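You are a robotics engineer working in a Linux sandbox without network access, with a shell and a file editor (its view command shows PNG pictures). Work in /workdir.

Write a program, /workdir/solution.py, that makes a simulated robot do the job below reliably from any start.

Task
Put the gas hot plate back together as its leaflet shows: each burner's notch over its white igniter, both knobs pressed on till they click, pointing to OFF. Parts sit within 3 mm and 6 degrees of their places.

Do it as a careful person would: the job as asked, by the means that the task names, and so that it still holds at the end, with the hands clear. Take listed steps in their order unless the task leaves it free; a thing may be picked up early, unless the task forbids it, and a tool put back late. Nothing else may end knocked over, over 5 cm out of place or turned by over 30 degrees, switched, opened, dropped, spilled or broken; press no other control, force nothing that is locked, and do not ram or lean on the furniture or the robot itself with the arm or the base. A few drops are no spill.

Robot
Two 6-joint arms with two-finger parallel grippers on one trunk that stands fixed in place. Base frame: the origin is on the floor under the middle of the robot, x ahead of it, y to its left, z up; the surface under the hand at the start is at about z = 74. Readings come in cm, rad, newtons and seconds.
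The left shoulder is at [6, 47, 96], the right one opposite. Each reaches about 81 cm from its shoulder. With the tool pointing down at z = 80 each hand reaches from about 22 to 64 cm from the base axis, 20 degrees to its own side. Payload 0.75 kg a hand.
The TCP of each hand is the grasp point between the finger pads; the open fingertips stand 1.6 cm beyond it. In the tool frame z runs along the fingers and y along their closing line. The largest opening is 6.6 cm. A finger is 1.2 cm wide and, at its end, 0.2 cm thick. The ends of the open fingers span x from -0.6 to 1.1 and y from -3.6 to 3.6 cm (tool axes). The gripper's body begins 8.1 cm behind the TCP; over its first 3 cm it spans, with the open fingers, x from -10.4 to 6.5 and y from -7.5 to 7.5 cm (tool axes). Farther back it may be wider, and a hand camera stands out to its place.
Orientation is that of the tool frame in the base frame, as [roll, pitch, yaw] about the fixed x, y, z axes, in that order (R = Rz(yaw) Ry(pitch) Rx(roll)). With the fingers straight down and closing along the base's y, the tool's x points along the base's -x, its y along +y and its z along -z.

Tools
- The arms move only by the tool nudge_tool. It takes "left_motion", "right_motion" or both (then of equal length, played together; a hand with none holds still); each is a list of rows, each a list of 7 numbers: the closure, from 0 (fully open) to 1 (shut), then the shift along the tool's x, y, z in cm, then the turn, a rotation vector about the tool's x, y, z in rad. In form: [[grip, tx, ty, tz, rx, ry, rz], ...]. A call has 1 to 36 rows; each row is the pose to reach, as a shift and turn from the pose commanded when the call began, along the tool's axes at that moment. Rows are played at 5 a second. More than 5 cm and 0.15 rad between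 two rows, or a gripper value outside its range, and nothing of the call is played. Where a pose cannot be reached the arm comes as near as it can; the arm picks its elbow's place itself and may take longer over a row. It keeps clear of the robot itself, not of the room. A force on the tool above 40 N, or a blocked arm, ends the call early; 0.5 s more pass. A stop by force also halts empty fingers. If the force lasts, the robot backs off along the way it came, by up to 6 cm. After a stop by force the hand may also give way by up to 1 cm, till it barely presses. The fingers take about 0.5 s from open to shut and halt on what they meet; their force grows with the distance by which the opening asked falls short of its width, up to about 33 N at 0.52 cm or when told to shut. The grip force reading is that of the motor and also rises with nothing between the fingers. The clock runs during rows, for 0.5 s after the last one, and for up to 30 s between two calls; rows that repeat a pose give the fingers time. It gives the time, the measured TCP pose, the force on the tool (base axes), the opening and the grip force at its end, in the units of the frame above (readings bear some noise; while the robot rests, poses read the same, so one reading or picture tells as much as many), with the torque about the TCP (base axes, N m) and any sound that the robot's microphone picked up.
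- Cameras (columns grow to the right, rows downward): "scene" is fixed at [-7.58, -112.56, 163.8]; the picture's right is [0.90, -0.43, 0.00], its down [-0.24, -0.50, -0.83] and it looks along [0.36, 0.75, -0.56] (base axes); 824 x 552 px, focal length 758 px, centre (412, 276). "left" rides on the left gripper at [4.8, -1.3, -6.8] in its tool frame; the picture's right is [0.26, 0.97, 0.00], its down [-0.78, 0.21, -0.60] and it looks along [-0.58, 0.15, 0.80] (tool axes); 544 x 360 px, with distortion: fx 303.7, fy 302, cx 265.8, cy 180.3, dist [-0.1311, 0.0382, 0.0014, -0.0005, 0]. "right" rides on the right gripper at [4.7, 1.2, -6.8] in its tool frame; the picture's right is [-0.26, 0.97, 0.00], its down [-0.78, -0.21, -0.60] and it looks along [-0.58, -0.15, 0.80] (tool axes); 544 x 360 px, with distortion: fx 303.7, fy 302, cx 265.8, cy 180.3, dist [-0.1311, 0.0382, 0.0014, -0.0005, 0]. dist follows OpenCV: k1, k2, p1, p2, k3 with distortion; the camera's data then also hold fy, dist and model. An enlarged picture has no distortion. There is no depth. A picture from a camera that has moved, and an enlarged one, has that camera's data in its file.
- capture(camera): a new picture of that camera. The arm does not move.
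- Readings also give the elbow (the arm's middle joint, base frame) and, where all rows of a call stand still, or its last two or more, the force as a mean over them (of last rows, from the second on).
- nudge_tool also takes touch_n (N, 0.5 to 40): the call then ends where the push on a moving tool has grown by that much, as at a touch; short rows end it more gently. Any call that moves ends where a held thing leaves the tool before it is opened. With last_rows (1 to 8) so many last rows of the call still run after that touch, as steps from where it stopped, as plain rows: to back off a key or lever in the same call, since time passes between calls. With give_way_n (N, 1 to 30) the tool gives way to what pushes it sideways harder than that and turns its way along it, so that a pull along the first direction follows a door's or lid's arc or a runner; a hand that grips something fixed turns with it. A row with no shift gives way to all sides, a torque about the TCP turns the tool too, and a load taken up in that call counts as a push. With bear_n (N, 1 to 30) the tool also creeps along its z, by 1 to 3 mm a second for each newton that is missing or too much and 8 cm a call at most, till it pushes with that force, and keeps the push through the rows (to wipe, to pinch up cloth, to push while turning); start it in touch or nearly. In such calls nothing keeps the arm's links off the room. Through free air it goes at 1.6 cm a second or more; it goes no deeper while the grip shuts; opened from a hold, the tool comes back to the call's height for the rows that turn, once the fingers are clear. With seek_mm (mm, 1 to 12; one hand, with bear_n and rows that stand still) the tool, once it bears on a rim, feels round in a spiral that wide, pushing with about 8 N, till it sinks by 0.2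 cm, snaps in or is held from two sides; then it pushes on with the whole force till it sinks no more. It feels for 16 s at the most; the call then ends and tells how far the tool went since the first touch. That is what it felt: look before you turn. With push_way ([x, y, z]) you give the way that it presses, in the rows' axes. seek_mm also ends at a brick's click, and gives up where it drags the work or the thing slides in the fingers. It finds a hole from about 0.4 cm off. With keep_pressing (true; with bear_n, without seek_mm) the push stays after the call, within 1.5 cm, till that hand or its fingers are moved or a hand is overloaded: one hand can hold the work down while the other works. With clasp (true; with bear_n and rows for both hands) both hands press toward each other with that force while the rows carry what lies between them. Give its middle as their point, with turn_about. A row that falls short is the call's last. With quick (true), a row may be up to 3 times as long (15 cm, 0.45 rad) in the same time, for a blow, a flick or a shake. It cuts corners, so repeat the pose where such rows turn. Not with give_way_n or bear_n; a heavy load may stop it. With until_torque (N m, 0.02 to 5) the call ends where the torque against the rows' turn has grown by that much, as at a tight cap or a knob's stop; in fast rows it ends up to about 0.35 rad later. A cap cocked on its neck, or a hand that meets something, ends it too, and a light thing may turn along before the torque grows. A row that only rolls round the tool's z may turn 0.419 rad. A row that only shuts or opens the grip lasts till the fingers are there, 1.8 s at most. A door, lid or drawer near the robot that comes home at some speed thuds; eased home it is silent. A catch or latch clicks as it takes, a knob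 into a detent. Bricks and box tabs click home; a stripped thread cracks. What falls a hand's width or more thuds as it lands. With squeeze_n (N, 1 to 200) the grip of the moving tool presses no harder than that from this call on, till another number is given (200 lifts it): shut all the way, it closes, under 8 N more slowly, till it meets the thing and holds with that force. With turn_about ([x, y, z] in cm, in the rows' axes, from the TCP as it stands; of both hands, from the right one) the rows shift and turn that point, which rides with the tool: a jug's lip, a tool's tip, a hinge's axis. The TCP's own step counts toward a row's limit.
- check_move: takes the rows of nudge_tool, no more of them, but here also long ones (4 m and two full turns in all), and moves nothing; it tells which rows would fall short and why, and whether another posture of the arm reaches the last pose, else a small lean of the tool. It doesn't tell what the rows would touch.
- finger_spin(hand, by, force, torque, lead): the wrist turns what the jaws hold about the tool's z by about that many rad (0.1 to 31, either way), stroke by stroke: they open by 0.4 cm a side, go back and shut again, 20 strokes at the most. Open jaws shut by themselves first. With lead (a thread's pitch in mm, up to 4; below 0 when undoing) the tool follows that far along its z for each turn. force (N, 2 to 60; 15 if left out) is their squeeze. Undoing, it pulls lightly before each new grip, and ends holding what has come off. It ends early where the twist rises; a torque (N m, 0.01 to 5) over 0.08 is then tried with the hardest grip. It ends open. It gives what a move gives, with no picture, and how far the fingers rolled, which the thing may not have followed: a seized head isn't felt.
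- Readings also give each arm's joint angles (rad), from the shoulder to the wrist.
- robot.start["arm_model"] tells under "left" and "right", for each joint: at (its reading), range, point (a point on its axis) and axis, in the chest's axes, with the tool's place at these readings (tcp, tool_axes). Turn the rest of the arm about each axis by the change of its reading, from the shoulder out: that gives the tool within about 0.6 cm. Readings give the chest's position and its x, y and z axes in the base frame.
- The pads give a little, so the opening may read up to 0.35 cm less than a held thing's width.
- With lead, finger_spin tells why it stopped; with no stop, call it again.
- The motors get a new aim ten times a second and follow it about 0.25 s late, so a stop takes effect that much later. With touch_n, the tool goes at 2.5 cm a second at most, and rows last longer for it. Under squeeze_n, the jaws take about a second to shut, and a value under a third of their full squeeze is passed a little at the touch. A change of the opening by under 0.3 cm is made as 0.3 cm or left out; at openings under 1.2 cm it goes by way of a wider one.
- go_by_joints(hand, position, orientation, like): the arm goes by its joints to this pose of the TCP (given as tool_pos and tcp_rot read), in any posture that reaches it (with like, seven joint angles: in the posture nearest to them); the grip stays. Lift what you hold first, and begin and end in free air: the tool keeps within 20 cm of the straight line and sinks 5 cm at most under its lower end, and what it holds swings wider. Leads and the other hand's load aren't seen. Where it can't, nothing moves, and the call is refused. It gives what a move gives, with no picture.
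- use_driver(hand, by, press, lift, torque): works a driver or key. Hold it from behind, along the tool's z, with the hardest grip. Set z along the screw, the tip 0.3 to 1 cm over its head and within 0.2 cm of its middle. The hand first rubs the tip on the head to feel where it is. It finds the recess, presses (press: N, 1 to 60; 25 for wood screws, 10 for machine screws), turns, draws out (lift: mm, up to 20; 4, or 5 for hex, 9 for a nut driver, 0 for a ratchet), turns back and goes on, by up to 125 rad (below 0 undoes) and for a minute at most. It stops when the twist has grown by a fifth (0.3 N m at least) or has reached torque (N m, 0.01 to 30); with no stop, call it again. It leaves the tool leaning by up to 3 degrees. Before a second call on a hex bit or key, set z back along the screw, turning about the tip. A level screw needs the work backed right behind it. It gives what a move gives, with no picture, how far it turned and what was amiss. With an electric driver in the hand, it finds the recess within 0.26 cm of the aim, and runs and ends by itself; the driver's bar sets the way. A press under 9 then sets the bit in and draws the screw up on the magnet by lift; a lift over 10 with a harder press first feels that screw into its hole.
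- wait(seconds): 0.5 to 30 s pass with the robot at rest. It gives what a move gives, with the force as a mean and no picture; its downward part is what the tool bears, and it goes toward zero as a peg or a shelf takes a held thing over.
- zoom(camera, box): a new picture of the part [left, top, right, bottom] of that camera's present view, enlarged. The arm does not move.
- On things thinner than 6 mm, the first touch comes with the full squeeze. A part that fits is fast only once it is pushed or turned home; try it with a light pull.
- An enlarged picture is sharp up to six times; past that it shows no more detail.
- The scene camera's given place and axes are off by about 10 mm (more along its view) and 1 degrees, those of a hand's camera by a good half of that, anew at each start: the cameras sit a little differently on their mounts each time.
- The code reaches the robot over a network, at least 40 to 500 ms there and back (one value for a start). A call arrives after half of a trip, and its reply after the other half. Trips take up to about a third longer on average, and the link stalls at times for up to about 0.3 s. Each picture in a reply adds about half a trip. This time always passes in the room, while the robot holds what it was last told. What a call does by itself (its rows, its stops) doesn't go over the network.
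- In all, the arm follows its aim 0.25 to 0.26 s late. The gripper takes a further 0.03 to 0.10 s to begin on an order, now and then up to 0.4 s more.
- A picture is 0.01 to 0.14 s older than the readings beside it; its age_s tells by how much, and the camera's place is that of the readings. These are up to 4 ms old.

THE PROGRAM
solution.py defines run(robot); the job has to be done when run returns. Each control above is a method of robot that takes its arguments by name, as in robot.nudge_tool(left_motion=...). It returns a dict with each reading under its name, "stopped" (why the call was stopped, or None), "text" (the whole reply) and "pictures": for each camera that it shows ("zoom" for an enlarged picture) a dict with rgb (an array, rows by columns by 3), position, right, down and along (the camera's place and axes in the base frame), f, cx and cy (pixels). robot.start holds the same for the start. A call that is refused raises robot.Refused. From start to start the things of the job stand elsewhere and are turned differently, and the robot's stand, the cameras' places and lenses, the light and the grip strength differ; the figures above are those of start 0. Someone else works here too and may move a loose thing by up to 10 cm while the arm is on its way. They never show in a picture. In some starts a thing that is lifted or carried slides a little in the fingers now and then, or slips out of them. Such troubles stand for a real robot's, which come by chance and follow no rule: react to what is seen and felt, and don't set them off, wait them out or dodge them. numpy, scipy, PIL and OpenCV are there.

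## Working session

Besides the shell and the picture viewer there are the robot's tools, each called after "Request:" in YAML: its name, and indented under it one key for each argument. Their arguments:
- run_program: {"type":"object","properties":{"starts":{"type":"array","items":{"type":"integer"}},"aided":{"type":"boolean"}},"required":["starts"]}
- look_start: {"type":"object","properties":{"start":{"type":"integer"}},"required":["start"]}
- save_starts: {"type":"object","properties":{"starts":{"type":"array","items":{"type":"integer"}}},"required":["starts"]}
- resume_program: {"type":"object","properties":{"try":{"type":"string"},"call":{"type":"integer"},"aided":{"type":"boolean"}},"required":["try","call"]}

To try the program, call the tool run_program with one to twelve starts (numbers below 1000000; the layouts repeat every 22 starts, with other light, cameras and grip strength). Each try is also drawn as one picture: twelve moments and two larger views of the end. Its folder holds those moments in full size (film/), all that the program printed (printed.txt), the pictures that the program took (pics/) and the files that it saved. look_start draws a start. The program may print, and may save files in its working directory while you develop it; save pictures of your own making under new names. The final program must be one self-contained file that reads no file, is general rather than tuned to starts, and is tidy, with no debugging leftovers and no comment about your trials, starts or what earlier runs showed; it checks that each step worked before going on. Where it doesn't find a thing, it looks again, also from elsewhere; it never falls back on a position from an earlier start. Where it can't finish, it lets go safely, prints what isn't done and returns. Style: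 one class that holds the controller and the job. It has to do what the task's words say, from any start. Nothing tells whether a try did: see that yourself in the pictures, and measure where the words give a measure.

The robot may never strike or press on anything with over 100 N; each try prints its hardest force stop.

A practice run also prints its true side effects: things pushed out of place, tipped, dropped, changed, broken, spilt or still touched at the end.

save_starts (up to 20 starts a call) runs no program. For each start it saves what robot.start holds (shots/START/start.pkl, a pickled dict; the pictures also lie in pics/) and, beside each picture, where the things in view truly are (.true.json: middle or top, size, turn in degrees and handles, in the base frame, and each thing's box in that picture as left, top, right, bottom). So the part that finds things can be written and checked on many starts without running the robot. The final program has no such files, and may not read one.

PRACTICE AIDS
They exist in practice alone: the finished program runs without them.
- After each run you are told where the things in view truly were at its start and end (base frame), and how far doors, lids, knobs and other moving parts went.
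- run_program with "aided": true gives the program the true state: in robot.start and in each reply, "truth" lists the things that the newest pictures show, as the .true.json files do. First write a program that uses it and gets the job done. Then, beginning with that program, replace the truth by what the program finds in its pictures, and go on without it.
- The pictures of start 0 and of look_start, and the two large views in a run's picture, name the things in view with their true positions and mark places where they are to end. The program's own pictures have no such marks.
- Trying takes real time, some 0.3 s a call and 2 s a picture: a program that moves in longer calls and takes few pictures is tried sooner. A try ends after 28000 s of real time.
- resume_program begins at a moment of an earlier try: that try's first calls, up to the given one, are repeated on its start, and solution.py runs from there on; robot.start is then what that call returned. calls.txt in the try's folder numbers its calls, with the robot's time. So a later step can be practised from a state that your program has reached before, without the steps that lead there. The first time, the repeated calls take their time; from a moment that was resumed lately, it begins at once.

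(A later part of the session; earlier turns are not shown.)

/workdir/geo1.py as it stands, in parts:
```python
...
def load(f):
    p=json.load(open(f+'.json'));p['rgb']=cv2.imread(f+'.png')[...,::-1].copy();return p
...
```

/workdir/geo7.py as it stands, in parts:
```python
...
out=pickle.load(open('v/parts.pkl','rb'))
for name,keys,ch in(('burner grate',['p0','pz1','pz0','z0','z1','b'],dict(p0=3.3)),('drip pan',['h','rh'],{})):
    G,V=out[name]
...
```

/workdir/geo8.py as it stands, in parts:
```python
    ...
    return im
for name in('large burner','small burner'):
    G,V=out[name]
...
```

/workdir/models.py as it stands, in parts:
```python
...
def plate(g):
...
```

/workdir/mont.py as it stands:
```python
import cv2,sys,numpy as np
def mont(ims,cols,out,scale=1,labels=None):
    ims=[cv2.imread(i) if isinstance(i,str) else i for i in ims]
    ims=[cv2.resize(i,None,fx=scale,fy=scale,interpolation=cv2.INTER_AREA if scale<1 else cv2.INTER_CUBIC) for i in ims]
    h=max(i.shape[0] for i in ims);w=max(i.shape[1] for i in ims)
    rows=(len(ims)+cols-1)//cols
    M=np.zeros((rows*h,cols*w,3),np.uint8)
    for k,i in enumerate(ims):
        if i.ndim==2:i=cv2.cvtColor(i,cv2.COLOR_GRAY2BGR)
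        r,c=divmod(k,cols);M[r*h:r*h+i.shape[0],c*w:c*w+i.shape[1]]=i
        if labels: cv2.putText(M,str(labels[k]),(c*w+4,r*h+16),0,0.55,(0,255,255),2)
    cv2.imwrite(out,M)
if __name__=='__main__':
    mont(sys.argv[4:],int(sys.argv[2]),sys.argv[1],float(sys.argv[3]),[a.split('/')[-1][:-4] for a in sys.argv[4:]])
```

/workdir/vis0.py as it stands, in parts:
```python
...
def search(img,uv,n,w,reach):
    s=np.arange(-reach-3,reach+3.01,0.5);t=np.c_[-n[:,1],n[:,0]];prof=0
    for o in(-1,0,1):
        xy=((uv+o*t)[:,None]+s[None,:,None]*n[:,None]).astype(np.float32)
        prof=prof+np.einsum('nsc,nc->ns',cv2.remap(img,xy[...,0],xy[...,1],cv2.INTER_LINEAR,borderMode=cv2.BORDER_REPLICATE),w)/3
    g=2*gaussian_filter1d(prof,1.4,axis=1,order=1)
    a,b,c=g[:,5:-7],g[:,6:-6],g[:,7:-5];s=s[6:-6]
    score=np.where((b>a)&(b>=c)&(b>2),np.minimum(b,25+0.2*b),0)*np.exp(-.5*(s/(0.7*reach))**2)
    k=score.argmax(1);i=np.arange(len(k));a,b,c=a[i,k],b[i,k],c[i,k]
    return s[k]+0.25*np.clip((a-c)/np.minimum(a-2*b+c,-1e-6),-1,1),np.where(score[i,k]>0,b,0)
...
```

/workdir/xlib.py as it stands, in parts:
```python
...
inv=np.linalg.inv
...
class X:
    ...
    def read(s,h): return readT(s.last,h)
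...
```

View /workdir/v/a.png

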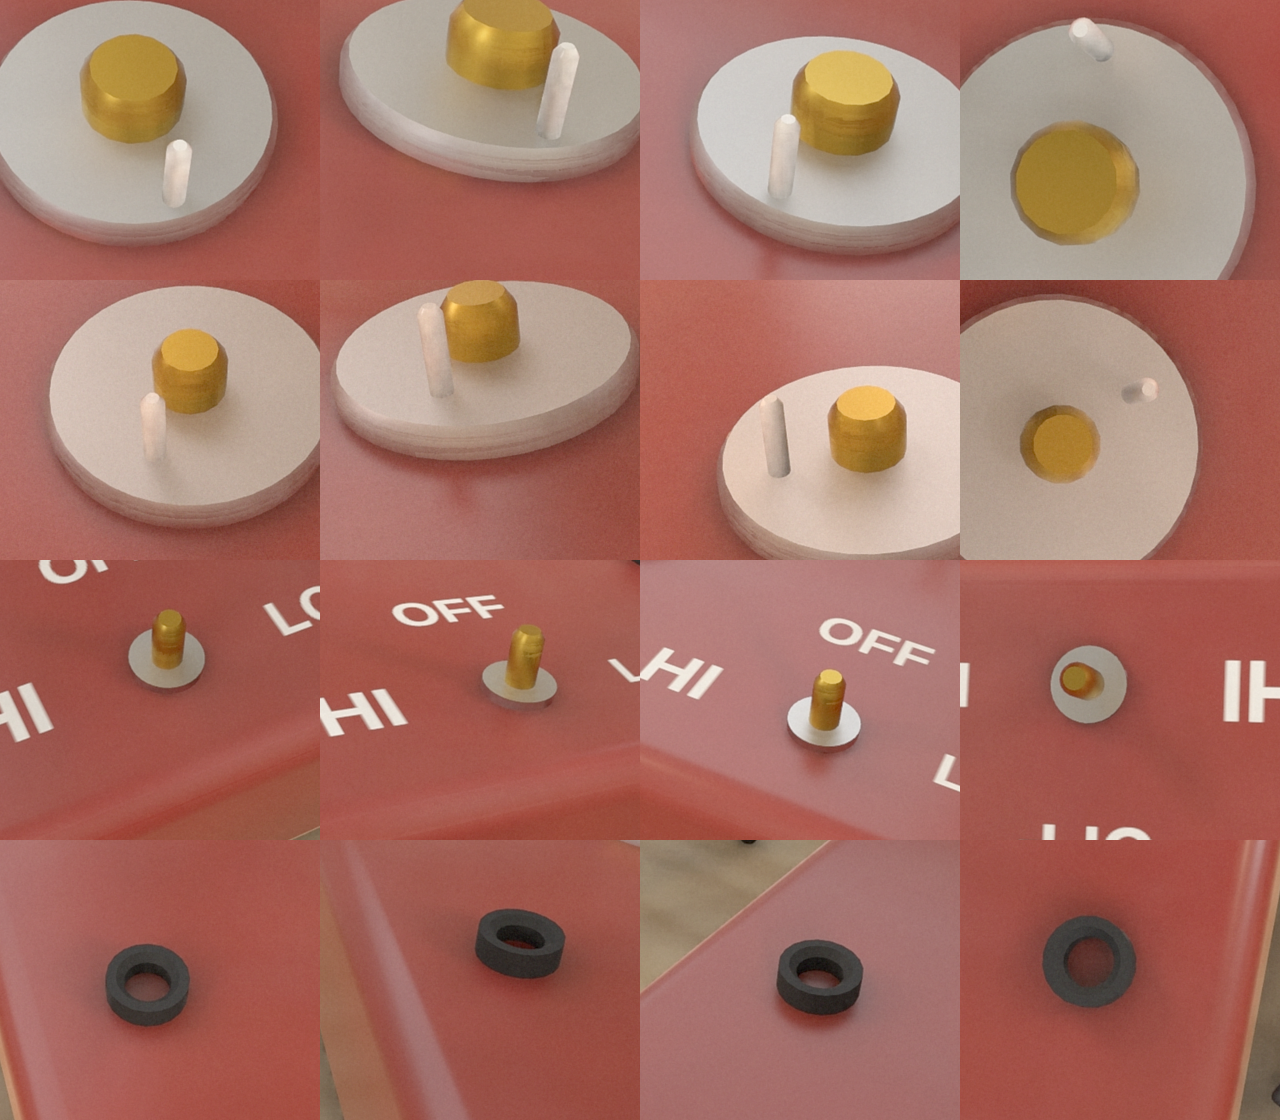

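```bash
mkdir -p /workdir/src && cd /workdir/src && cat > a_geometry.py <<'E'
"""Puts the gas hot plate together: knobs, drip pans, burners, caps and grates.

Lengths are in cm and angles in rad; poses are 4 x 4 matrices. Things are measured by fitting
the outlines of simple solid models to the pictures of the hand cameras.
"""
from types import SimpleNamespace as Record

import cv2
import numpy as np
from numpy.linalg import inv, norm
from scipy.ndimage import gaussian_filter1d, maximum_filter1d
from scipy.optimize import least_squares
from scipy.spatial.transform import Rotation

X, Y, Z = range(3)
DEG = np.pi / 180


# ---------------------------------------------------------------- poses

def turn(axis, angle):
    """Rotation(s) about a coordinate axis."""
    angle = np.asarray(angle, float)
    i, j = (axis + 1) % 3, (axis + 2) % 3
    pose = np.zeros(angle.shape + (4, 4))
    pose[..., axis, axis] = pose[..., 3, 3] = 1
    pose[..., i, i] = pose[..., j, j] = np.cos(angle)
    pose[..., j, i], pose[..., i, j] = np.sin(angle), -np.sin(angle)
    return pose


def shift(x, y, z):
    """Translation(s)."""
    offset = np.stack(np.broadcast_arrays(x, y, z), -1)
    pose = np.tile(np.eye(4), offset.shape[:-1] + (1, 1))
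    pose[..., :3, 3] = offset
    return pose


def from_vector(vector):
    """Pose from a translation followed by a rotation vector."""
    pose = shift(*vector[:3])
    pose[:3, :3] = Rotation.from_rotvec(vector[3:]).as_matrix()
    return pose


def to_vector(pose):
    return np.concatenate([pose[..., :3, 3], Rotation.from_matrix(pose[..., :3, :3]).as_rotvec()], -1)


def apply(pose, points):
    return points @ np.swapaxes(pose[..., :3, :3], -1, -2) + pose[..., None, :3, 3]


def unit(vectors):
    return vectors / (norm(vectors, axis=-1, keepdims=True) + 1e-12)


def tilt_of(pose):
    return np.arccos(np.clip(pose[2, 2], -1, 1))


def yaw_of(pose):
    return np.arctan2(pose[1, 0] - pose[0, 1], pose[0, 0] + pose[1, 1])


def grid(*axes):
    """All combinations of the given values, as one flat array for each axis."""
    return [a.ravel() for a in np.meshgrid(*axes, indexing="ij")]


def ring(radius, z, count):
    angle = (np.arange(count) + 0.5) * 2 * np.pi / count
    return np.c_[radius * np.cos(angle), radius * np.sin(angle), np.full(count, z)]


# ---------------------------------------------------------------- the robot's build

LEFT, RIGHT = -1, 1
UPPER_ARM, ELBOW_SET, FOREARM, HAND = np.hypot(30, 6), np.arctan2(6, 30), 30.0, 20.0
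JOINT_LOW = np.array([-3.054, -1.815, ELBOW_SET, -3.054, 0.0, -3.054])
JOINT_HIGH = np.array([3.054, 1.221, 2.6, 3.054, 2.199, 3.054])
FULL_OPENING = 6.59
PAD_X, TIP_Z = 0.4, 1.6
DEAD_BAND = DEG * np.array([0.17, 0.75, 0.5, 0.25, 0.3, 0.3])
MOUNT = {LEFT: from_vector([4.77, -1.27, -6.83, -0.544, -0.419, 1.265]),
         RIGHT: from_vector([4.77, 1.27, -6.83, -0.449, -0.582, 1.760])}


def shoulder(side):
    return np.array([6.0, -47.0 * side, 96.0])


def forward(side, joints):
    """Tool pose(s) for the six joint angles."""
    waist, lift, elbow, roll, pitch, spin = np.moveaxis(joints, -1, 0)
    return (shift(*shoulder(side)) @ turn(Z, side * waist) @ turn(Y, lift) @ shift(6, 0, 30)
            @ turn(Y, elbow) @ shift(0, 0, FOREARM)
            @ turn(Z, side * roll) @ turn(Y, pitch) @ turn(Z, side * spin) @ shift(0, 0, HAND))


def inverse(side, pose):
    """Joint angles for tool pose(s); out of reach, the elbow comes out straight."""
    wrist = pose[..., :3, 3] - HAND * pose[..., :3, 2] - shoulder(side)
    span = np.clip(norm(wrist, axis=-1), 5, UPPER_ARM + FOREARM - 1e-9)
    bend = np.pi - np.arccos((UPPER_ARM ** 2 + FOREARM ** 2 - span ** 2) / (2 * UPPER_ARM * FOREARM))
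    waist = np.arctan2(wrist[..., 1], wrist[..., 0])
    lift = (np.arctan2(norm(wrist[..., :2], axis=-1), wrist[..., 2]) - ELBOW_SET
            - np.arctan2(FOREARM * np.sin(bend), UPPER_ARM + FOREARM * np.cos(bend)))
    rest = turn(Y, -(lift + bend + ELBOW_SET)) @ turn(Z, -waist) @ pose
    return np.stack([side * waist, lift, bend + ELBOW_SET,
                     side * np.arctan2(rest[..., 1, 2], rest[..., 0, 2]),
                     np.arccos(np.clip(rest[..., 2, 2], -1, 1)),
                     side * np.arctan2(rest[..., 2, 1], -rest[..., 2, 0])], -1)


def strain(joints):
    """Cost of a posture: it grows near the joints' limits and is infinite too close to them."""
    room = np.minimum(joints - JOINT_LOW, JOINT_HIGH - joints) - [0.1, 0.1, 0.2, 0.1, 0.25, 0.07]
    cost = (np.exp(-np.abs(room) / [0.1, 0.1, 0.25, 0.1, 0.15, 0.06]) * [1, 1, 4, 1, 2, 1]).sum(-1)
    return np.where((room > 0).all(-1), cost, np.inf)


def hand_pose(heading, lean):
    """Fingers down and leaning toward the heading, which is also the camera's side."""
    return turn(Z, heading) @ turn(Y, -np.asarray(lean)) @ turn(X, np.pi)


def finger_points(opening, sign, lengths):
    """Points on the four long edges of a finger, at these lengths behind its tip."""
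    return np.array([[x + widening * back, sign * (opening / 2 + y + slope * back), 1.44 - back]
                     for back in lengths
                     for x, widening in ((0.913, 0.198), (-0.084, -0.353))
                     for y, slope in ((0.0, 0.096), (0.163, 0.442))])


def hand_hull(side, opening):
    """Points on the hand (tool frame) and the room to keep under each."""
    tips = [finger_points(opening, sign, [1.44 - TIP_Z, 0.7]) for sign in (1, -1)]
    body = [finger_points(opening, sign, [1.6, 2.6, 3.6, 4.6]) for sign in (1, -1)]
    body += [np.c_[tuple(grid(*block))] for block in (
        ([-2.5, 0, 2.6], np.outer([1, -1], opening / 2 + np.array([1, 2.5, 4])), [-3.5, -6]),
        ([-2.5, 2.5], np.linspace(-7.5, 7.5, 7), [-8.1]),
        ([3.5, 6.5], 1.3 * side + np.array([-2, 0, 2]), [-5.8, -9]),
        ([-5, -7.5], [-2.3, 0, 2.3], [-8.1]),
        ([-10.4], [-2.3, 0, 2.3], [-9.4]),
        ([-11.2], [-2.3, 0, 2.3], [-11.7]))]
    tips, body = np.vstack(tips), np.vstack(body)
    return np.vstack([tips, body]), np.r_[np.full(len(tips), 0.05), np.full(len(body), 0.6)]


E
cat > b_shapes.py <<'E'
# ---------------------------------------------------------------- solid models

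GROUND, RED, BLACK, STEEL, BRASS, WHITE, MIRROR = range(7)


def contrast_table():
    """For two materials, the mix of red, green and blue in which the first is the brighter."""
    table = np.zeros((7, 7, 3))
    for first, second, mix in (
            (RED, GROUND, (0.8, -1.3, 0)), (RED, BLACK, (1, -0.4, 0)), (RED, STEEL, (0.6, -0.7, -0.5)),
            (RED, WHITE, (0, -0.5, -0.5)), (RED, BRASS, (0.5, -1.5, 1)),
            (BLACK, GROUND, (-0.4, -0.4, -0.2)), (BLACK, STEEL, (-0.4, -0.4, -0.2)),
            (BLACK, BRASS, (-0.8, -0.4, 0)), (BLACK, WHITE, (-0.3, -0.3, -0.3)),
            (BRASS, GROUND, (0.3, 0.3, -1.3)), (BRASS, STEEL, (0.5, 0.2, -1)),
            (STEEL, GROUND, (-1, 0, 1.4)), (STEEL, MIRROR, (-1, 0, 1.4))):
        table[first, second], table[second, first] = mix, np.negative(mix)
    return table


CONTRAST = contrast_table()


def tube(inner, outer, low, high, material, at=(0, 0), wall=None, rounding=0.0):
    return (*at, inner, outer - rounding, low + rounding, high - rounding,
            material, material if wall is None else wall, rounding)


def block(xs, ys, zs, material, rounding=0.0):
    limits = np.sort([xs, ys, zs]) + [rounding, -rounding]
    return (*limits.ravel(), material, rounding)


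def solid(tubes=(), blocks=(), step=0.2):
    """A model of upright tubes and blocks, with points along its edges."""
    tubes, blocks = np.reshape(tubes, (-1, 9)), np.reshape(blocks, (-1, 8))
    edges = []
    for x, y, inner, outer, low, high, _, _, rounding in tubes:
        for radius, z in zip(*grid([r for r in (inner, outer) if r], [low, high] if high - low > 0.05 else [high])):
            points = ring(radius, z, int(np.clip(6.3 * radius / step, 12, 110)))
            edges.append(np.c_[points + [x, y, 0], unit(np.cross([0, 0, 1], points)), np.full(len(points), rounding)])
    for *limits, _, rounding in blocks:
        limits = np.reshape(limits, (3, 2))
        flat = limits[Z, 1] - limits[Z, 0] < 0.05
        for axis in (X, Y) if flat else (X, Y, Z):
            values = [limits[X], limits[Y], limits[Z, 1:] if flat else limits[Z]]
            count = int(np.clip((limits[axis, 1] - limits[axis, 0]) / step, 1, 40))
            values[axis] = np.linspace(*limits[axis], 2 * count + 1)[1::2]
            points = np.c_[tuple(grid(*values))]
            edges.append(np.c_[points, np.tile([*np.eye(3)[axis], rounding], (len(points), 1))])
    return Record(tubes=tubes, blocks=blocks, edges=np.vstack(edges))


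def cast(shape, eye, rays):
    """How far along each ray from the eye the shape is met, and its material there."""
    rays = np.where(np.abs(rays) < 1e-9, 1e-9, rays)
    dx, dy, dz = rays.T[..., None]
    x, y, inner, outer, low, high, material, wall, _ = shape.tubes.T
    x, y, flat = x - eye[X], y - eye[Y], dx * dx + dy * dy
    middle, aside = (dx * x + dy * y) / flat, (dx * y - dy * x) ** 2 / flat
    outside, bore = (np.sqrt(np.maximum(r * r - aside, 0) / flat) for r in (outer, inner))
    first, last = np.sort([(low - eye[Z]) / dz, (high - eye[Z]) / dz], axis=0)
    near = np.maximum(first, middle - outside)
    materials = np.where(near > first, wall, material)
    in_bore = np.abs(near - middle) < bore
    near, materials = np.where(in_bore, middle + bore, near), np.where(in_bore, material, materials)
    depths = np.where((near < np.minimum(last, middle + outside)) & (near > 0), near, np.inf)

    near, far = 0, np.inf
    for axis in (X, Y, Z):
        a, b = (shape.blocks[:, 2 * axis + k] - eye[axis] for k in (0, 1))
        a, b = a / rays[:, axis, None], b / rays[:, axis, None]
        near, far = np.maximum(near, np.minimum(a, b)), np.minimum(far, np.maximum(a, b))
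    depths = np.hstack([depths, np.where(near < far, near, np.inf)])
    materials = np.hstack([materials, np.broadcast_to(shape.blocks[:, 6], near.shape)])
    nearest = np.arange(len(rays)), depths.argmin(1)
    return depths[nearest], np.where(np.isfinite(depths[nearest]), materials[nearest], GROUND).astype(int)


# The plate's frame lies in the middle of its top, x from the knobs toward the burners.
PLATE_HEIGHT = 5.8
BURNER_X, KNOB_X, SEAT_Y, FOOT = 2.8, -8.3, 9.5, 6.6
LETTER_STROKES = (
    (-0.50, 0.60, 3.57, 3.85), (-0.50, 0.60, 2.88, 3.16), (-0.06, 0.19, 2.98, 3.72), (-0.50, 0.60, 2.45, 2.73),
    (-0.38, 0.48, -2.57, -2.33), (-0.38, -0.17, -2.99, -2.38),
    (2.56, 3.48, 0.01, 0.25), (3.28, 3.48, -0.46, 0.12), (2.88, 3.09, -0.44, 0.12),
    (2.56, 3.48, -0.78, -0.54), (3.28, 3.48, -1.25, -0.68), (2.88, 3.09, -1.23, -0.68))


def plate_shape():
    tubes, blocks = [], [block((-10.97, 10.97), (-18.97, 18.97), (-4.5, 0), RED, 0.91)]
    for y, peg, igniter in ((SEAT_Y, 1.0, 2.35), (-SEAT_Y, 0.71, 1.75)):
        tubes += [tube(0, 0.79, 0, 0.445, BLACK, (BURNER_X + i, y + j))
                  for i in (FOOT, -FOOT) for j in (FOOT, -FOOT)]
        tubes += [tube(0, 2.865, 0.29, 0.59, STEEL, (BURNER_X, y)),
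                  tube(0, 2.95, 0, 0.25, STEEL, (BURNER_X, y)),
                  tube(0, peg, 0.3, 1.55, BRASS, (BURNER_X, y), rounding=0.2),
                  tube(0, 0.2, 0.4, 2.1, WHITE, (BURNER_X - igniter, y), rounding=0.08),
                  tube(0, 0.7, 0.03, 0.05, STEEL, (KNOB_X, y)),
                  tube(0, 0.28, 0, 1.2, BRASS, (KNOB_X, y), rounding=0.08),
                  tube(0.25, 0.485, 0, 0.02, WHITE, (KNOB_X + 3.02, y + 0.815)),
                  tube(0.23, 0.455, 0, 0.02, WHITE, (KNOB_X + 0.05, y - 3.465))]
        blocks += [block((KNOB_X + x0, KNOB_X + x1), (y + y0, y + y1), (0, 0.02), WHITE)
                   for x0, x1, y0, y1 in LETTER_STROKES]
    return solid(tubes, blocks, 0.25)


PLATE = plate_shape()


# A part's frame lies in the middle of its underside, x toward a knob's mark or a burner's notch.
def grasp_set(points, headings, width, opening, cost=0.0):
    """Tool poses in a part's frame, at every lean, with the fingertips' lowest corner at the points."""
    index, lean = grid(np.arange(len(headings)), DEG * np.arange(-20, 47, 3))
    points = np.broadcast_to(points, (len(headings), 4))[index]
    rise = points[:, 3] - points[:, 2] - 0.55 * np.abs(np.sin(lean))
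    hands = (shift(points[:, 0], points[:, 1], points[:, 3]) @ hand_pose(np.asarray(headings)[index], lean)
             @ shift(-PAD_X, 0, rise / np.cos(lean) - TIP_Z))
    costs = np.broadcast_to(cost, len(headings))[index] + ((lean - 10 * DEG) / (28 * DEG)) ** 2
    return Record(hands=hands, costs=costs, width=width, opening=min(opening, FULL_OPENING))


AROUND = DEG * np.arange(0, 360, 5)


def knob_kind():
    shape = solid([tube(0, 1.7, 0, 1.2, BLACK)],
                  [block((-1.65, 1.65), (-0.6, 0.6), (1.2, 2.7), BLACK, 0.3),
                   block((0.29, 1.47), (-0.14, 0.14), (2.69, 2.71), WHITE)], 0.12)
    return Record(name="knob", shape=shape, radius=1.7, height=2.7, turns=1, material=BLACK,
                  seat=shift(KNOB_X, 0, 0.1), entry=1.1,
                  grasps=grasp_set([0, 0, 1.4, 2.1], [0, np.pi], 1.2, 3.0))


def pan_kind():
    shape = solid([tube(5.85, 6.0, 0.2, 1.48, STEEL, wall=MIRROR), tube(3.12, 5.9, 0.1, 0.2, STEEL, wall=MIRROR)])
    around = np.repeat(AROUND[::2], 2)
    points = np.c_[5.8 * np.cos(around), 5.8 * np.sin(around), np.tile([0.4, 1.0], (len(around), 1))]
    headings = around + np.resize([np.pi / 2, -np.pi / 2], len(around))
    return Record(name="drip pan", shape=shape, radius=6.0, height=1.5, turns=36, material=STEEL,
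                  seat=shift(BURNER_X, 0, 0), entry=2.1, grasps=grasp_set(points, headings, 0.2, 2.0))


def burner_kind(name, radius, bore):
    shape = solid([tube(bore, radius, 0.06, 1.25, BRASS), tube(radius - 0.9, radius - 0.05, 1.25, 1.98, BRASS)],
                  step=0.15)
    beside_notch = AROUND[np.abs(np.cos(AROUND)) > np.sin(1.15 / radius)]
    return Record(name=name, shape=shape, radius=radius, height=2.0, turns=1, material=BRASS,
                  seat=shift(BURNER_X, 0, 0.6) @ turn(Z, np.pi), entry=1.5,
                  grasps=grasp_set([0, 0, 0.4, 1.2], beside_notch, 2 * radius, 2 * radius + 1.6))


def cap_kind(name, radius):
    shape = solid([tube(0, radius, 0.5, 1.02, BLACK, rounding=0.08), tube(0, radius - 1.2, 0, 0.5, BLACK)], step=0.15)
    return Record(name=name, shape=shape, radius=radius, height=1.2, turns=72, material=BLACK,
                  seat=shift(BURNER_X, 0, 2.1), entry=0.5,
                  grasps=grasp_set([0, 0, 0.2, 0.8], AROUND, 2 * radius, 2 * radius + 1.6))


def grate_kind():
    tubes = [tube(0, 0.35, 0, 2.1, BLACK, (i, j), rounding=0.15) for i in (FOOT, -FOOT) for j in (FOOT, -FOOT)]
    blocks = []
    for sign in (1, -1):
        for across, along, zs in (((6.2, 7), (-7, 7), (1.97, 2.97)), ((3.4, 7), (-0.35, 0.35), (2.97, 4.17))):
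            across = sign * np.array(across)
            blocks += [block(across, along, zs, BLACK, 0.15), block(along, across, zs, BLACK, 0.15)]
    quarter, back = grid(np.arange(4) * np.pi / 2, [0, np.pi])
    points = np.c_[4.4 * np.cos(quarter), 4.4 * np.sin(quarter), np.tile([2.4, 3.55], (8, 1))]
    return Record(name="grate", shape=solid(tubes, blocks, 0.35), radius=9.9, height=4.2, turns=4, material=BLACK,
                  seat=shift(BURNER_X, 0, 0), entry=0.45, grasps=grasp_set(points, quarter + back, 0.7, 2.6))


KNOB, PAN, GRATE = knob_kind(), pan_kind(), grate_kind()
LARGE_BURNER, SMALL_BURNER = burner_kind("large burner", 2.75, 1.125), burner_kind("small burner", 2.15, 0.83)
LARGE_CAP, SMALL_CAP = cap_kind("large cap", 2.9), cap_kind("small cap", 2.3)

# The leaflet's steps in their order, each with the y of its seat on the plate.
STEPS = ((KNOB, SEAT_Y), (KNOB, -SEAT_Y), (PAN, SEAT_Y), (PAN, -SEAT_Y),
         (LARGE_BURNER, SEAT_Y), (SMALL_BURNER, -SEAT_Y), (LARGE_CAP, SEAT_Y), (SMALL_CAP, -SEAT_Y),
         (GRATE, SEAT_Y), (GRATE, -SEAT_Y))


E
cat > c_vision.py <<'E'
# ---------------------------------------------------------------- pictures

def project(lens, points):
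    """Pixels of points given in the camera's frame."""
    x, y = np.moveaxis(points[..., :2] / np.maximum(points[..., 2:], 0.1), -1, 0)
    k1, k2, p1, p2, _ = lens.distortion
    r2 = np.minimum(x * x + y * y, 3)
    radial = 1 + k1 * r2 + k2 * r2 * r2
    return np.stack([x * radial + 2 * p1 * x * y + p2 * (r2 + 2 * x * x),
                     y * radial + p1 * (r2 + 2 * y * y) + 2 * p2 * x * y], -1) * lens.focal + lens.centre


def rays_through(lens, pixels):
    """Directions of pixels, in the camera's frame."""
    flat = ((pixels - lens.centre) / lens.focal).reshape(-1, 1, 2)
    flat = cv2.undistortPoints(flat, np.eye(3), lens.distortion)[:, 0]
    return np.c_[flat, np.ones(len(flat))]


def sample(image, pixels):
    pixels = pixels.astype(np.float32)
    return cv2.remap(image, pixels[..., 0], pixels[..., 1], cv2.INTER_LINEAR, borderMode=cv2.BORDER_REPLICATE)


def pixels_of(view, points):
    return project(view.lens, apply(inv(view.pose), points))


def in_sight(view, points):
    """Whether points fall into the picture and not onto the robot's own fingers."""
    local = apply(inv(view.pose), points)
    column, row = np.moveaxis(np.round(project(view.lens, local)).astype(int), -1, 0)
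    rows, columns = view.free.shape
    return view.free[np.clip(row, 0, rows - 1), np.clip(column, 0, columns - 1)] & (local[..., Z] > 2)


def free_of_fingers(size, lens, mount, opening):
    """Mask of the pixels that the fingers leave free, without the picture's border."""
    mask = np.pad(np.zeros((size[0] - 2, size[1] - 2), np.uint8), 1, constant_values=1)
    window = np.float32([[-1.2, -0.8], [1.2, -0.8], [1.2, 0.8], [-1.2, 0.8]])
    for sign in (1, -1):
        root = np.c_[tuple(grid([-2, 2.3], sign * (opening / 2 + np.array([1.1, 8])), [-3.4, -5.5]))]
        for points in (finger_points(opening, sign, [0, 7]), root):
            points = apply(inv(mount), points)
            hull = cv2.convexHull(np.float32(points[:, :2] / np.maximum(points[:, 2:], 0.2)))
            area, corners = cv2.intersectConvexConvex(hull, window)
            if area > 0:
                border = np.linspace(corners[:, 0], np.roll(corners[:, 0], -1, 0), 12, axis=1).reshape(-1, 2)
                cv2.fillPoly(mask, [np.int32(np.round(project(lens, np.c_[border, np.ones(len(border))])))], 1)
    return cv2.dilate(mask, np.ones((9, 9), np.uint8)) == 0


def outline(shape, pose, view, others):
    """The shape's edge points that show in the view, with their normals and colour contrasts."""
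    eye = (inv(pose) @ view.pose)[:3, 3]
    x, y, _, radius, low, high, _, _, rounding = shape.tubes[shape.tubes[:, 5] - shape.tubes[:, 4] > 0.3].T
    bearing = np.arctan2(eye[Y] - y, eye[X] - x)
    spread = np.arccos(np.minimum(radius / np.hypot(eye[X] - x, eye[Y] - y), 1))
    flanks = [np.c_[x + radius * np.cos(angle), y + radius * np.sin(angle), low + (high - low) * share,
                    np.tile([0, 0, 1], (len(x), 1)), rounding]
              for angle in (bearing + spread, bearing - spread) for share in (0.2, 0.4, 0.6, 0.8)]
    edges = np.vstack([shape.edges, *flanks])
    edges = edges[in_sight(view, apply(pose, edges[:, :3]))]
    points, normals = edges[:, :3], unit(np.cross(edges[:, 3:6], edges[:, :3] - eye))
    rays = np.vstack([points + 0.02 * normals, points - 0.02 * normals]) - eye
    depth, material = cast(shape, eye, rays)
    for other, other_pose in others:
        other_depth, other_material = cast(other, (inv(other_pose) @ view.pose)[:3, 3],
                                           rays @ (inv(other_pose) @ pose)[:3, :3].T)
        depth, material = np.minimum(depth, other_depth), np.where(other_depth < depth, other_material, material)
    depth, material = depth.reshape(2, -1), material.reshape(2, -1)
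    mix = CONTRAST[material[0], material[1]]
    seen = mix.any(1) & (np.abs(depth.min(0) - 1) * norm(points - eye, axis=1) < 0.25)
    points = points + normals * (edges[:, 6] * np.where(depth[0] > depth[1], 1, -1))[:, None]
    return Record(points=points[seen], normals=normals[seen], mix=mix[seen])


def edge_pixels(lens, pose, edges):
    """For a pose in the camera's frame: the edges' pixels and normals, and their slopes by that pose."""
    points, normals = apply(pose, edges.points), edges.normals @ pose[:3, :3].T
    pixels = project(lens, points)
    across = unit(project(lens, points + 0.01 * np.cross(normals, unit(points))) - pixels)[:, ::-1] * [-1, 1]
    across *= np.sign(((project(lens, points + 0.01 * normals) - pixels) * across).sum(1))[:, None]
    slopes = np.stack([((project(lens, points + 1e-3 * pose[:3, axis]) - pixels) * across).sum(1) / 1e-3
                       for axis in (X, Y, Z)], 1)
    return pixels, across, np.c_[slopes, np.cross(edges.points, slopes)]


def find_edges(image, pixels, across, mix, reach):
    """Offset and strength of the likeliest edge across each pixel, within the reach."""
    steps = np.arange(-reach - 3, reach + 3.01, 0.5)
    lines = pixels[:, None] + steps[:, None] * across[:, None]
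    colours = sum(sample(image, lines + k * across[:, None, ::-1] * [-1, 1]) for k in (-1, 0, 1)) / 3
    rise = 2 * gaussian_filter1d(np.einsum("nsc,nc->ns", colours, mix), 1.4, axis=1, order=1)
    before, here, after, steps = rise[:, 5:-7], rise[:, 6:-6], rise[:, 7:-5], steps[6:-6]
    merit = np.where((here > before) & (here >= after) & (here > 2), np.minimum(here, 25 + 0.2 * here), 0)
    best = np.arange(len(pixels)), (merit * np.exp(-(steps / reach) ** 2)).argmax(1)
    fine = (before - after)[best] / np.minimum((before - 2 * here + after)[best], -1e-6)
    return steps[best[1]] + 0.25 * np.clip(fine, -1, 1), np.where(merit[best] > 0, here[best], 0)


def fit_edges(edges_in, pose, views, doubt, reaches):
    """Moves a pose until its edges lie on those in the views.

    doubt holds the standard deviations of the pose at the outset, reaches the search widths (cm)
    of the rounds. The result's score is the share of the edge points that were found.
    """
    prior, guess = np.diag(1 / np.square(doubt)), pose
    for number, reach in enumerate(reaches):
        if number % 2 == 0:
            outlines = [(view, edges_in(view, pose)) for view in views]
        rows = []
        for view, edges in outlines:
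            if len(edges.points):
                local = inv(view.pose) @ pose
                scale = view.lens.focal[0] / np.median(apply(local, edges.points)[:, Z])
                width = np.clip(reach * scale, 2, 40)
                pixels, across, slopes = edge_pixels(view.lens, local, edges)
                offset, strength = find_edges(view.image, pixels, across, edges.mix, width)
                rows.append(np.c_[slopes, offset, strength, np.tile([width, scale], (len(offset), 1))])
        if sum(map(len, rows)) < 12:
            return Record(pose=guess, score=0.0, count=0, certainty=0 * prior)
        slopes, (offset, strength, width, scale) = np.vstack(rows)[:, :6], np.vstack(rows)[:, 6:].T
        step, home = np.zeros(6), to_vector(inv(pose) @ guess)
        for narrowing in 0.7 ** np.arange(6):
            spread = np.maximum(0.4 * width * narrowing, np.maximum(0.35, 0.015 * scale))
            weight = 0.15 * np.minimum(strength / 15, 1) / (spread + (offset - slopes @ step) ** 2 / spread) ** 2
            certainty = (slopes.T * weight) @ slopes
            step = np.linalg.solve(certainty + prior, (slopes.T * weight) @ offset + prior @ home)
        pose = pose @ from_vector(step)
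    found = (np.abs(offset - slopes @ step) < np.maximum(0.9, 0.045 * scale)) & (strength > 3)
    return Record(pose=pose, score=found.mean(), count=found.sum(), certainty=certainty)


WIDE, NARROW = (0.8, 0.6, 0.4, 0.25, 0.15, 0.1, 0.08, 0.08), (0.3, 0.2, 0.12, 0.08, 0.08, 0.08)


def fit(shape, pose, views, doubt, reaches=NARROW, others=()):
    return fit_edges(lambda view, at: outline(shape, at, view, others), pose, views, doubt, reaches)


def slide_onto_edges(shape, pose, view, reach):
    """The pose swung about the camera, by up to reach pixels, to where its outline matches best."""
    edges = outline(shape, pose, view, ())
    if len(edges.points) < 12:
        return pose
    pixels, across, _ = edge_pixels(view.lens, inv(view.pose) @ pose, edges)
    blurred = cv2.GaussianBlur(view.image, (0, 0), 2)
    slopes = np.dstack([cv2.Sobel(blurred, -1, 1, 0), cv2.Sobel(blurred, -1, 0, 1)]) / 8 * view.free[..., None]
    slopes = np.pad(slopes, ((reach + 40,) * 2, (reach + 40,) * 2, (0, 0)))
    some = slice(None, None, len(pixels) // 250 + 1)
    mixes = np.c_[edges.mix * across[:, :1], edges.mix * across[:, 1:]][some]
    middle, span, tries = pixels.mean(0), 2 * reach + 1, []
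    for angle in (0, -0.035, 0.035):
        corners = np.round((pixels[some] - middle) @ turn(Z, angle)[:2, :2].T + middle).astype(int) + 40
        match = sum(np.clip(slopes[y:y + span:2, x:x + span:2] @ mix, 0, 5) for (x, y), mix in zip(corners, mixes))
        row, column = np.unravel_index(match.argmax(), match.shape)
        tries.append((match.max(), angle, 2 * column - reach, 2 * row - reach))
    _, angle, *moved = max(tries)
    old, new = unit(rays_through(view.lens, np.array([middle, middle + moved])))
    swing = from_vector([0, 0, 0, *angle * new]) @ from_vector([0, 0, 0, *np.cross(old, new)])
    return view.pose @ swing @ inv(view.pose) @ pose


def fit_mount(side, lens, image):
    """The camera's pose on the hand, from a picture of its own wide open fingers."""
    mount, lines = MOUNT[side], []
    for sign in (1, -1):
        tip, back = finger_points(FULL_OPENING - 0.017, sign, [0, 1]).reshape(2, 4, 3)
        for start, run, count in ((tip[0], tip[2] - tip[0], 10), (tip[1], 2.6 * (back[1] - tip[1]), 16),
                                  (tip[2], 3.6 * (back[2] - tip[2]), 16), (tip[0], tip[1] - tip[0], 2)):
            points = start + np.linspace(0, 1, count + 2)[1:-1, None] * run
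            normals = unit(np.cross(run, points - mount[:3, 3]))
            outward = np.sign(((points - [0.2, sign * (FULL_OPENING / 2 + 0.3), 0]) * normals).sum(1))
            lines.append(np.c_[points, normals * outward[:, None]])
    lines = np.vstack(lines)
    edges = Record(points=lines[:, :3], normals=lines[:, 3:], mix=np.tile([0.45, 0.35, 0.2], (len(lines), 1)))
    _, across, _ = edge_pixels(lens, inv(mount), edges)
    light = cv2.GaussianBlur(np.log(image @ np.float32(edges.mix[0]) + 10), (0, 0), 2)
    slopes = np.dstack([cv2.Sobel(light, -1, 1, 0), cv2.Sobel(light, -1, 0, 1)]) / 8
    moves = np.c_[tuple(grid(np.linspace(-1.4, 1.4, 36), np.linspace(-1.4, 1.4, 36), np.linspace(-1.8, 1.8, 25)))]
    pixels = project(lens, apply(inv(mount), edges.points) - moves[:, None])
    match = np.clip((sample(slopes, pixels) * across).sum(-1), -0.02, 0.06).sum(1)
    view = Record(image=image, lens=lens, pose=mount @ shift(*moves[match.argmax()]))
    hand = fit_edges(lambda *_: edges, np.eye(4), [view], [0.4] * 3 + [0.007] * 3, (0.2, 0.15, 0.1, 0.06, 0.06))
    return inv(hand.pose) @ view.pose, hand.score


def find_plate(view, top):
    """The best fit of the plate to the largest red patch, if that lay at about this height."""
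    red, green, blue = np.moveaxis(view.image + 1, -1, 0)
    mask = np.uint8((red > 1.35 * green) & (red > 1.2 * blue) & (green < 1.25 * blue) & view.free)
    mask = cv2.morphologyEx(mask, cv2.MORPH_OPEN, np.ones((7, 7)))
    _, labels, stats, _ = cv2.connectedComponentsWithStats(mask)
    patches = [k for k in range(1, len(stats)) if stats[k, 4] > max(1500, 0.25 * stats[1:, 4].max())]
    if not patches:
        return None
    rays = rays_through(view.lens, np.argwhere(np.isin(labels, patches))[::7, ::-1]) @ view.pose[:3, :3].T
    eye = view.pose[:3, 3]
    spots = (eye + rays * (top - eye[Z]) / np.minimum(rays[:, 2:], -0.1))[:, :2]
    centre, (length, width), angle = cv2.minAreaRect(np.float32(spots))
    yaw = angle * DEG + (np.pi / 2 if length > width else 0)
    fits = []
    for flip, extra, rise in zip(*grid([0, np.pi], [0, -0.1, 0.1], [0, -1.5, 1.5])):
        pose = slide_onto_edges(PLATE, shift(*centre, top + rise) @ turn(Z, yaw + flip + extra), view, 50)
        fits.append(fit(PLATE, pose, [view], [3, 3, 3, 0.1, 0.1, 0.2], (1.5, 1.2, *WIDE)))
        if fits[-1].score > 0.75 and fits[-1].count > 300:
            break
    return max(fits, key=lambda result: result.score)


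def face_notch(kind, pose, views):
    """A burner's pose turned so that x points at its notch, and how plainly that showed."""
    angles = np.arange(720) * DEG / 2
    inner = kind.radius - 0.79
    along, across = np.linspace(inner + 0.12, kind.radius - 0.2, 6), np.linspace(-0.25, 0.25, 6)
    lines = [(np.c_[along, np.full(6, sign * 0.36)], [0, sign * 0.06]) for sign in (1, -1)]
    lines.append((np.c_[np.full(6, inner), across], [-0.05, 0]))
    total, seen = np.zeros((3, 720)), np.zeros((3, 720))
    for view in views:
        for k, (line, step) in enumerate(lines):
            points = apply(pose @ turn(Z, angles), np.c_[np.vstack([line + step, line - step]), np.full(12, 1.98)])
            colours = np.log(sample(view.image, pixels_of(view, points)) + 20)
            visible = in_sight(view, points).all(1)
            total[k] += visible * np.sqrt(norm((colours[:, :6] - colours[:, 6:]).mean(1), axis=1))
            seen[k] += visible
    merit = gaussian_filter1d((total / np.maximum(seen, 1)).sum(0), 2, mode="wrap")
    best = merit.argmax()
    return pose @ turn(Z, angles[best]), merit[best] / (np.roll(merit, -best)[60:-60].max() + 1e-6)


E
cd /workdir; cat > lib.py <<'E'
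import glob
exec(''.join(open(f).read() for f in sorted(glob.glob('/workdir/src/[a-d]_*.py'))))
import pickle,json,time
from mont import mont
np.set_printoptions(precision=2,suppress=True,linewidth=170)
def mklens(p): return Record(focal=np.array([p['f'],p.get('fy',p['f'])]),centre=np.array([p['cx'],p['cy']])-0.5,distortion=np.array(p.get('dist',np.zeros(5)),float))
def readT(r,h):
    T=shift(*r[h+'_tool_pos']);T[:3,:3]=Rotation.from_euler('xyz',r[h+'_tcp_rot']).as_matrix();return T
def draw(view,items,scale=1,others=()):
    im=cv2.resize((255*(np.float32(view.image)[...,::-1]/255.)**0.7).astype(np.uint8),None,fx=scale,fy=scale,interpolation=cv2.INTER_CUBIC)
    im[~cv2.resize(view.free.astype(np.uint8),im.shape[1::-1],interpolation=0).astype(bool),0]//=2
    for k,(shape,pose) in enumerate(items):
        e=outline(shape,pose,view,[it for j,it in enumerate(items) if j!=k]+list(others))
        if len(e.points):
          for p in (pixels_of(view,apply(pose,e.points))+0.5)*scale-0.5: cv2.circle(im,tuple(np.round(p*16).astype(int)),10,[(0,255,0),(255,255,0),(255,0,255)][k%3],-1,cv2.LINE_AA,4)
    return im
E
cat > t1.py <<'E'
from lib import *
g,Ms=pickle.load(open('v/fing.pkl','rb'));k=6
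for s in range(40):
    d=pickle.load(open(f'shots/{s}/start.pkl','rb'))
    tr=[t for c in('scene','left','right') for t in json.load(open(f'shots/{s}/pics/000_{c}.true.json'))['things'] if t['name']=='gas hot plate'][0]
    o=''
    for h,side in(('left',-1),('right',1)):
        p=d['pictures'][h];lens=mklens(p);im=np.float32(p['rgb']);t0=time.time()
        M,sc=fit_mount(side,lens,im);t1=time.time()
        v=Record(image=im,lens=lens,pose=readT(d,h)@M,free=free_of_fingers(im.shape,lens,M,6.59))
        f=find_plate(v,81);e=M[:3,3]-Ms[k][:3,3];k+=1
        o+=' | M %.2f d%.2f '%(sc,norm(e))+('none' if f is None else 'P %.2f %d %s yaw%.0f t%.1f'%(f.score,f.count,f.pose[:3,3]-[*tr['centre'][:2],81],yaw_of(f.pose)/DEG-tr['yaw']-90,time.time()-t1))
    print(s,o)
E
python t1.py
```

```text
0  | M 0.97 d0.01 P 0.88 426 [-0.14 -1.07  1.02] yaw-1 t0.6 | M 0.98 d0.10 P 0.17 129 [ 2.23 -6.35  1.01] yaw87 t1.4
1  | M 0.98 d0.10 P 0.85 416 [-0.27  0.37  0.62] yaw1 t0.6 | M 0.91 d0.04 P 0.85 290 [-2.4   1.05 -0.15] yaw1 t1.0
2  | M 1.00 d0.03 P 0.15 125 [-5.03 12.79 -1.07] yaw-89 t1.5 | M 0.93 d0.02 P 0.25 107 [ 0.41 -1.43  1.45] yaw-153 t1.1
3  | M 0.99 d0.01 P 0.16 147 [ 5.17 16.86  5.33] yaw-87 t1.5 | M 0.99 d0.05 P 0.83 456 [-1.03 -2.41 -0.87] yaw-4 t0.7
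4  | M 0.97 d0.03 P 0.23 114 [-5.25  8.32 -1.48] yaw87 t1.3 | M 0.83 d0.04 P 0.87 486 [-0.72 -0.51 -0.  ] yaw-2 t0.6
5  | M 0.97 d0.03 P 0.17 132 [ 1.68 14.86  1.87] yaw95 t1.4 | M 0.94 d0.05 P 0.89 509 [-0.6  -0.24 -0.04] yaw-0 t0.1
6  | M 0.97 d0.02 P 0.18 99 [-4.5   8.03  0.61] yaw91 t1.4 | M 0.92 d0.03 P 0.18 118 [ 0.7  -2.36  5.64] yaw112 t1.3
7  | M 0.93 d0.02 P 0.82 409 [ 0.93  1.1  -0.25] yaw-357 t0.6 | M 0.95 d0.04 P 0.18 90 [ 5.66 -6.74  2.95] yaw-262 t1.4
8  | M 0.98 d0.07 P 0.16 115 [-6.11 12.22 -0.94] yaw-91 t1.4 | M 0.95 d0.01 P 0.22 136 [-4.12 -3.04  0.08] yaw-119 t1.2
9  | M 0.74 d0.10 P 0.11 76 [-3.16 12.21 -1.39] yaw-99 t1.4 | M 0.89 d0.06 P 0.17 65 [-2.81  1.4   2.34] yaw109 t1.0
10  | M 0.98 d0.06 P 0.19 170 [-4.28 13.76 -0.91] yaw-94 t1.6 | M 0.98 d0.03 P 0.19 86 [ 3.81 -2.29  4.63] yaw-76 t1.5
11  | M 0.95 d0.03 P 0.12 104 [ 2.96 14.93  2.46] yaw98 t1.7 | M 0.97 d0.02 P 0.22 49 [-8.81  1.4   0.45] yaw-14 t0.8
12  | M 0.91 d0.05 P 0.89 382 [-1.64  1.3  -1.25] yaw0 t0.1 | M 0.99 d0.10 P 0.21 119 [-4.55 -1.94  0.69] yaw-124 t1.3
13  | M 0.90 d0.11 P 0.25 105 [-8.07  6.87  0.43] yaw87 t1.5 | M 0.92 d0.04 P 0.80 371 [-0.22 -1.64 -0.89] yaw-2 t0.1
14  | M 0.99 d0.01 P 0.15 124 [ 2.93 19.35  4.89] yaw-95 t1.8 | M 0.66 d0.14 P 0.19 146 [ 6.98 -6.28  4.5 ] yaw-71 t1.5
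15  | M 0.97 d0.05 P 0.21 99 [-3.04  5.   -1.26] yaw84 t1.6 | M 0.92 d0.02 P 0.21 128 [-7.8  -6.48  0.72] yaw-91 t1.7
16  | M 0.91 d0.05 P 0.21 113 [-4.77  7.52 -1.47] yaw84 t1.6 | M 0.98 d0.04 P 0.88 426 [ 1.33 -4.6  -1.48] yaw-3 t0.1
17  | M 0.98 d0.03 P 0.87 402 [-1.7  -2.42  0.78] yaw-2 t0.6 | M 0.95 d0.03 P 0.62 212 [-1.32  1.06  1.26] yaw1 t1.1
18  | M 0.99 d0.05 P 0.15 132 [ 0.73 18.35  1.08] yaw95 t1.8 | M 0.98 d0.07 P 0.84 416 [ 0.08 -1.06  0.09] yaw-1 t0.7
19  | M 0.91 d0.05 P 0.86 477 [-1.22  1.2  -0.91] yaw1 t0.1 | M 0.99 d0.02 P 0.90 367 [-1.43  1.51  0.44] yaw3 t0.1
20  | M 1.00 d0.07 P 0.80 387 [-0.27 -0.1   0.89] yaw1 t0.1 | M 0.92 d0.04 P 0.93 260 [-1.34  1.32  0.99] yaw0 t1.0
21  | M 0.98 d0.07 P 0.15 116 [-3.34 11.54 -0.98] yaw-82 t1.6 | M 0.94 d0.02 P 0.18 64 [ 3.91 -4.07  3.5 ] yaw-58 t1.3
22  | M 1.00 d0.02 P 0.17 137 [-4.51 11.57 -0.88] yaw-91 t1.7 | M 0.92 d0.05 P 0.18 129 [ -3.88 -14.45   0.32] yaw112 t1.6
23  | M 0.94 d0.02 P 0.20 172 [-0.26 19.63  1.22] yaw99 t1.7 | M 0.90 d0.04 P 0.17 114 [-3.86  1.48 -0.41] yaw104 t1.4
24  | M 0.89 d0.03 P 0.86 323 [0.38 0.78 0.09] yaw3 t0.1 | M 0.93 d0.06 P 0.19 134 [  2.47 -12.85   0.48] yaw-92 t1.6
25  | M 0.92 d0.03 P 0.90 460 [0.36 0.97 0.68] yaw0 t0.9 | M 0.98 d0.08 P 0.15 83 [ 2.46 -5.11  5.69] yaw-67 t1.6
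26  | M 0.88 d0.07 P 0.18 128 [-5.27 13.6  -1.48] yaw-93 t1.8 | M 0.95 d0.10 P 0.86 584 [-1.21 -0.3  -0.01] yaw-1 t0.8
27  | M 0.98 d0.04 P 0.16 127 [-4.96 12.63 -0.85] yaw-95 t1.7 | M 0.93 d0.04 P 0.83 410 [-0.49 -0.43 -0.15] yaw-0 t0.1
28  | M 0.98 d0.02 P 0.90 446 [0.32 1.36 0.57] yaw3 t0.1 | M 0.97 d0.05 P 0.22 159 [-5.9  -8.57 -1.41] yaw-94 t1.5
29  | M 0.93 d0.07 P 0.14 124 [-0.21 19.47  0.35] yaw-89 t1.6 | M 0.98 d0.02 P 0.23 99 [ 5.19 -3.95  3.25] yaw-243 t1.3
30  | M 0.98 d0.03 P 0.19 134 [-7.4  12.17  0.7 ] yaw-88 t1.6 | M 0.88 d0.01 P 0.89 444 [-0.14 -0.68 -0.17] yaw-1 t0.6
31  | M 0.95 d0.02 P 0.95 244 [-0.09 -0.12  0.05] yaw-3 t1.0 | M 0.94 d0.06 P 0.89 594 [0.13 0.13 0.65] yaw-1 t0.7
32  | M 0.98 d0.03 P 0.16 143 [-3.82 13.04 -1.03] yaw-94 t1.9 | M 0.98 d0.05 P 0.16 92 [ 3.37 -1.5   5.29] yaw99 t1.5
33  | M 0.86 d0.01 P 0.17 96 [-1.94  5.99 -2.54] yaw79 t1.8 | M 0.95 d0.03 P 0.18 90 [-3.64 -8.01 -0.92] yaw-82 t1.7
34  | M 0.92 d0.14 P 0.93 470 [-1.91  1.02 -1.18] yaw-0 t0.1 | M 0.88 d0.05 P 0.13 67 [-2.98  1.61  0.51] yaw107 t1.3
35  | M 0.97 d0.05 P 0.24 120 [-7.35  7.   -0.42] yaw87 t1.5 | M 0.95 d0.03 P 0.87 413 [-0.39 -0.99 -0.39] yaw-1 t0.1
36  | M 0.66 d0.23 P 0.29 96 [2.63 3.45 7.36] yaw81 t1.7 | M 0.98 d0.08 P 0.24 117 [-4.43 -7.55 -0.05] yaw-96 t1.7
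37  | M 0.91 d0.84 P 0.20 177 [ 1.05 16.47  0.93] yaw95 t1.8 | M 0.95 d0.01 P 0.18 135 [ 1.48 -4.77  2.89] yaw87 t1.7
38  | M 0.99 d0.04 P 0.28 165 [-6.22  6.65 -0.09] yaw89 t1.6 | M 0.98 d0.03 P 0.83 508 [ 1.02 -4.17 -1.43] yaw-3 t0.1
39  | M 0.95 d0.09 P 0.84 464 [-2.12 -3.51  0.58] yaw-2 t0.7 | M 0.97 d0.02 P 0.19 98 [-7.72 -8.61  1.66] yaw-71 t1.6
```

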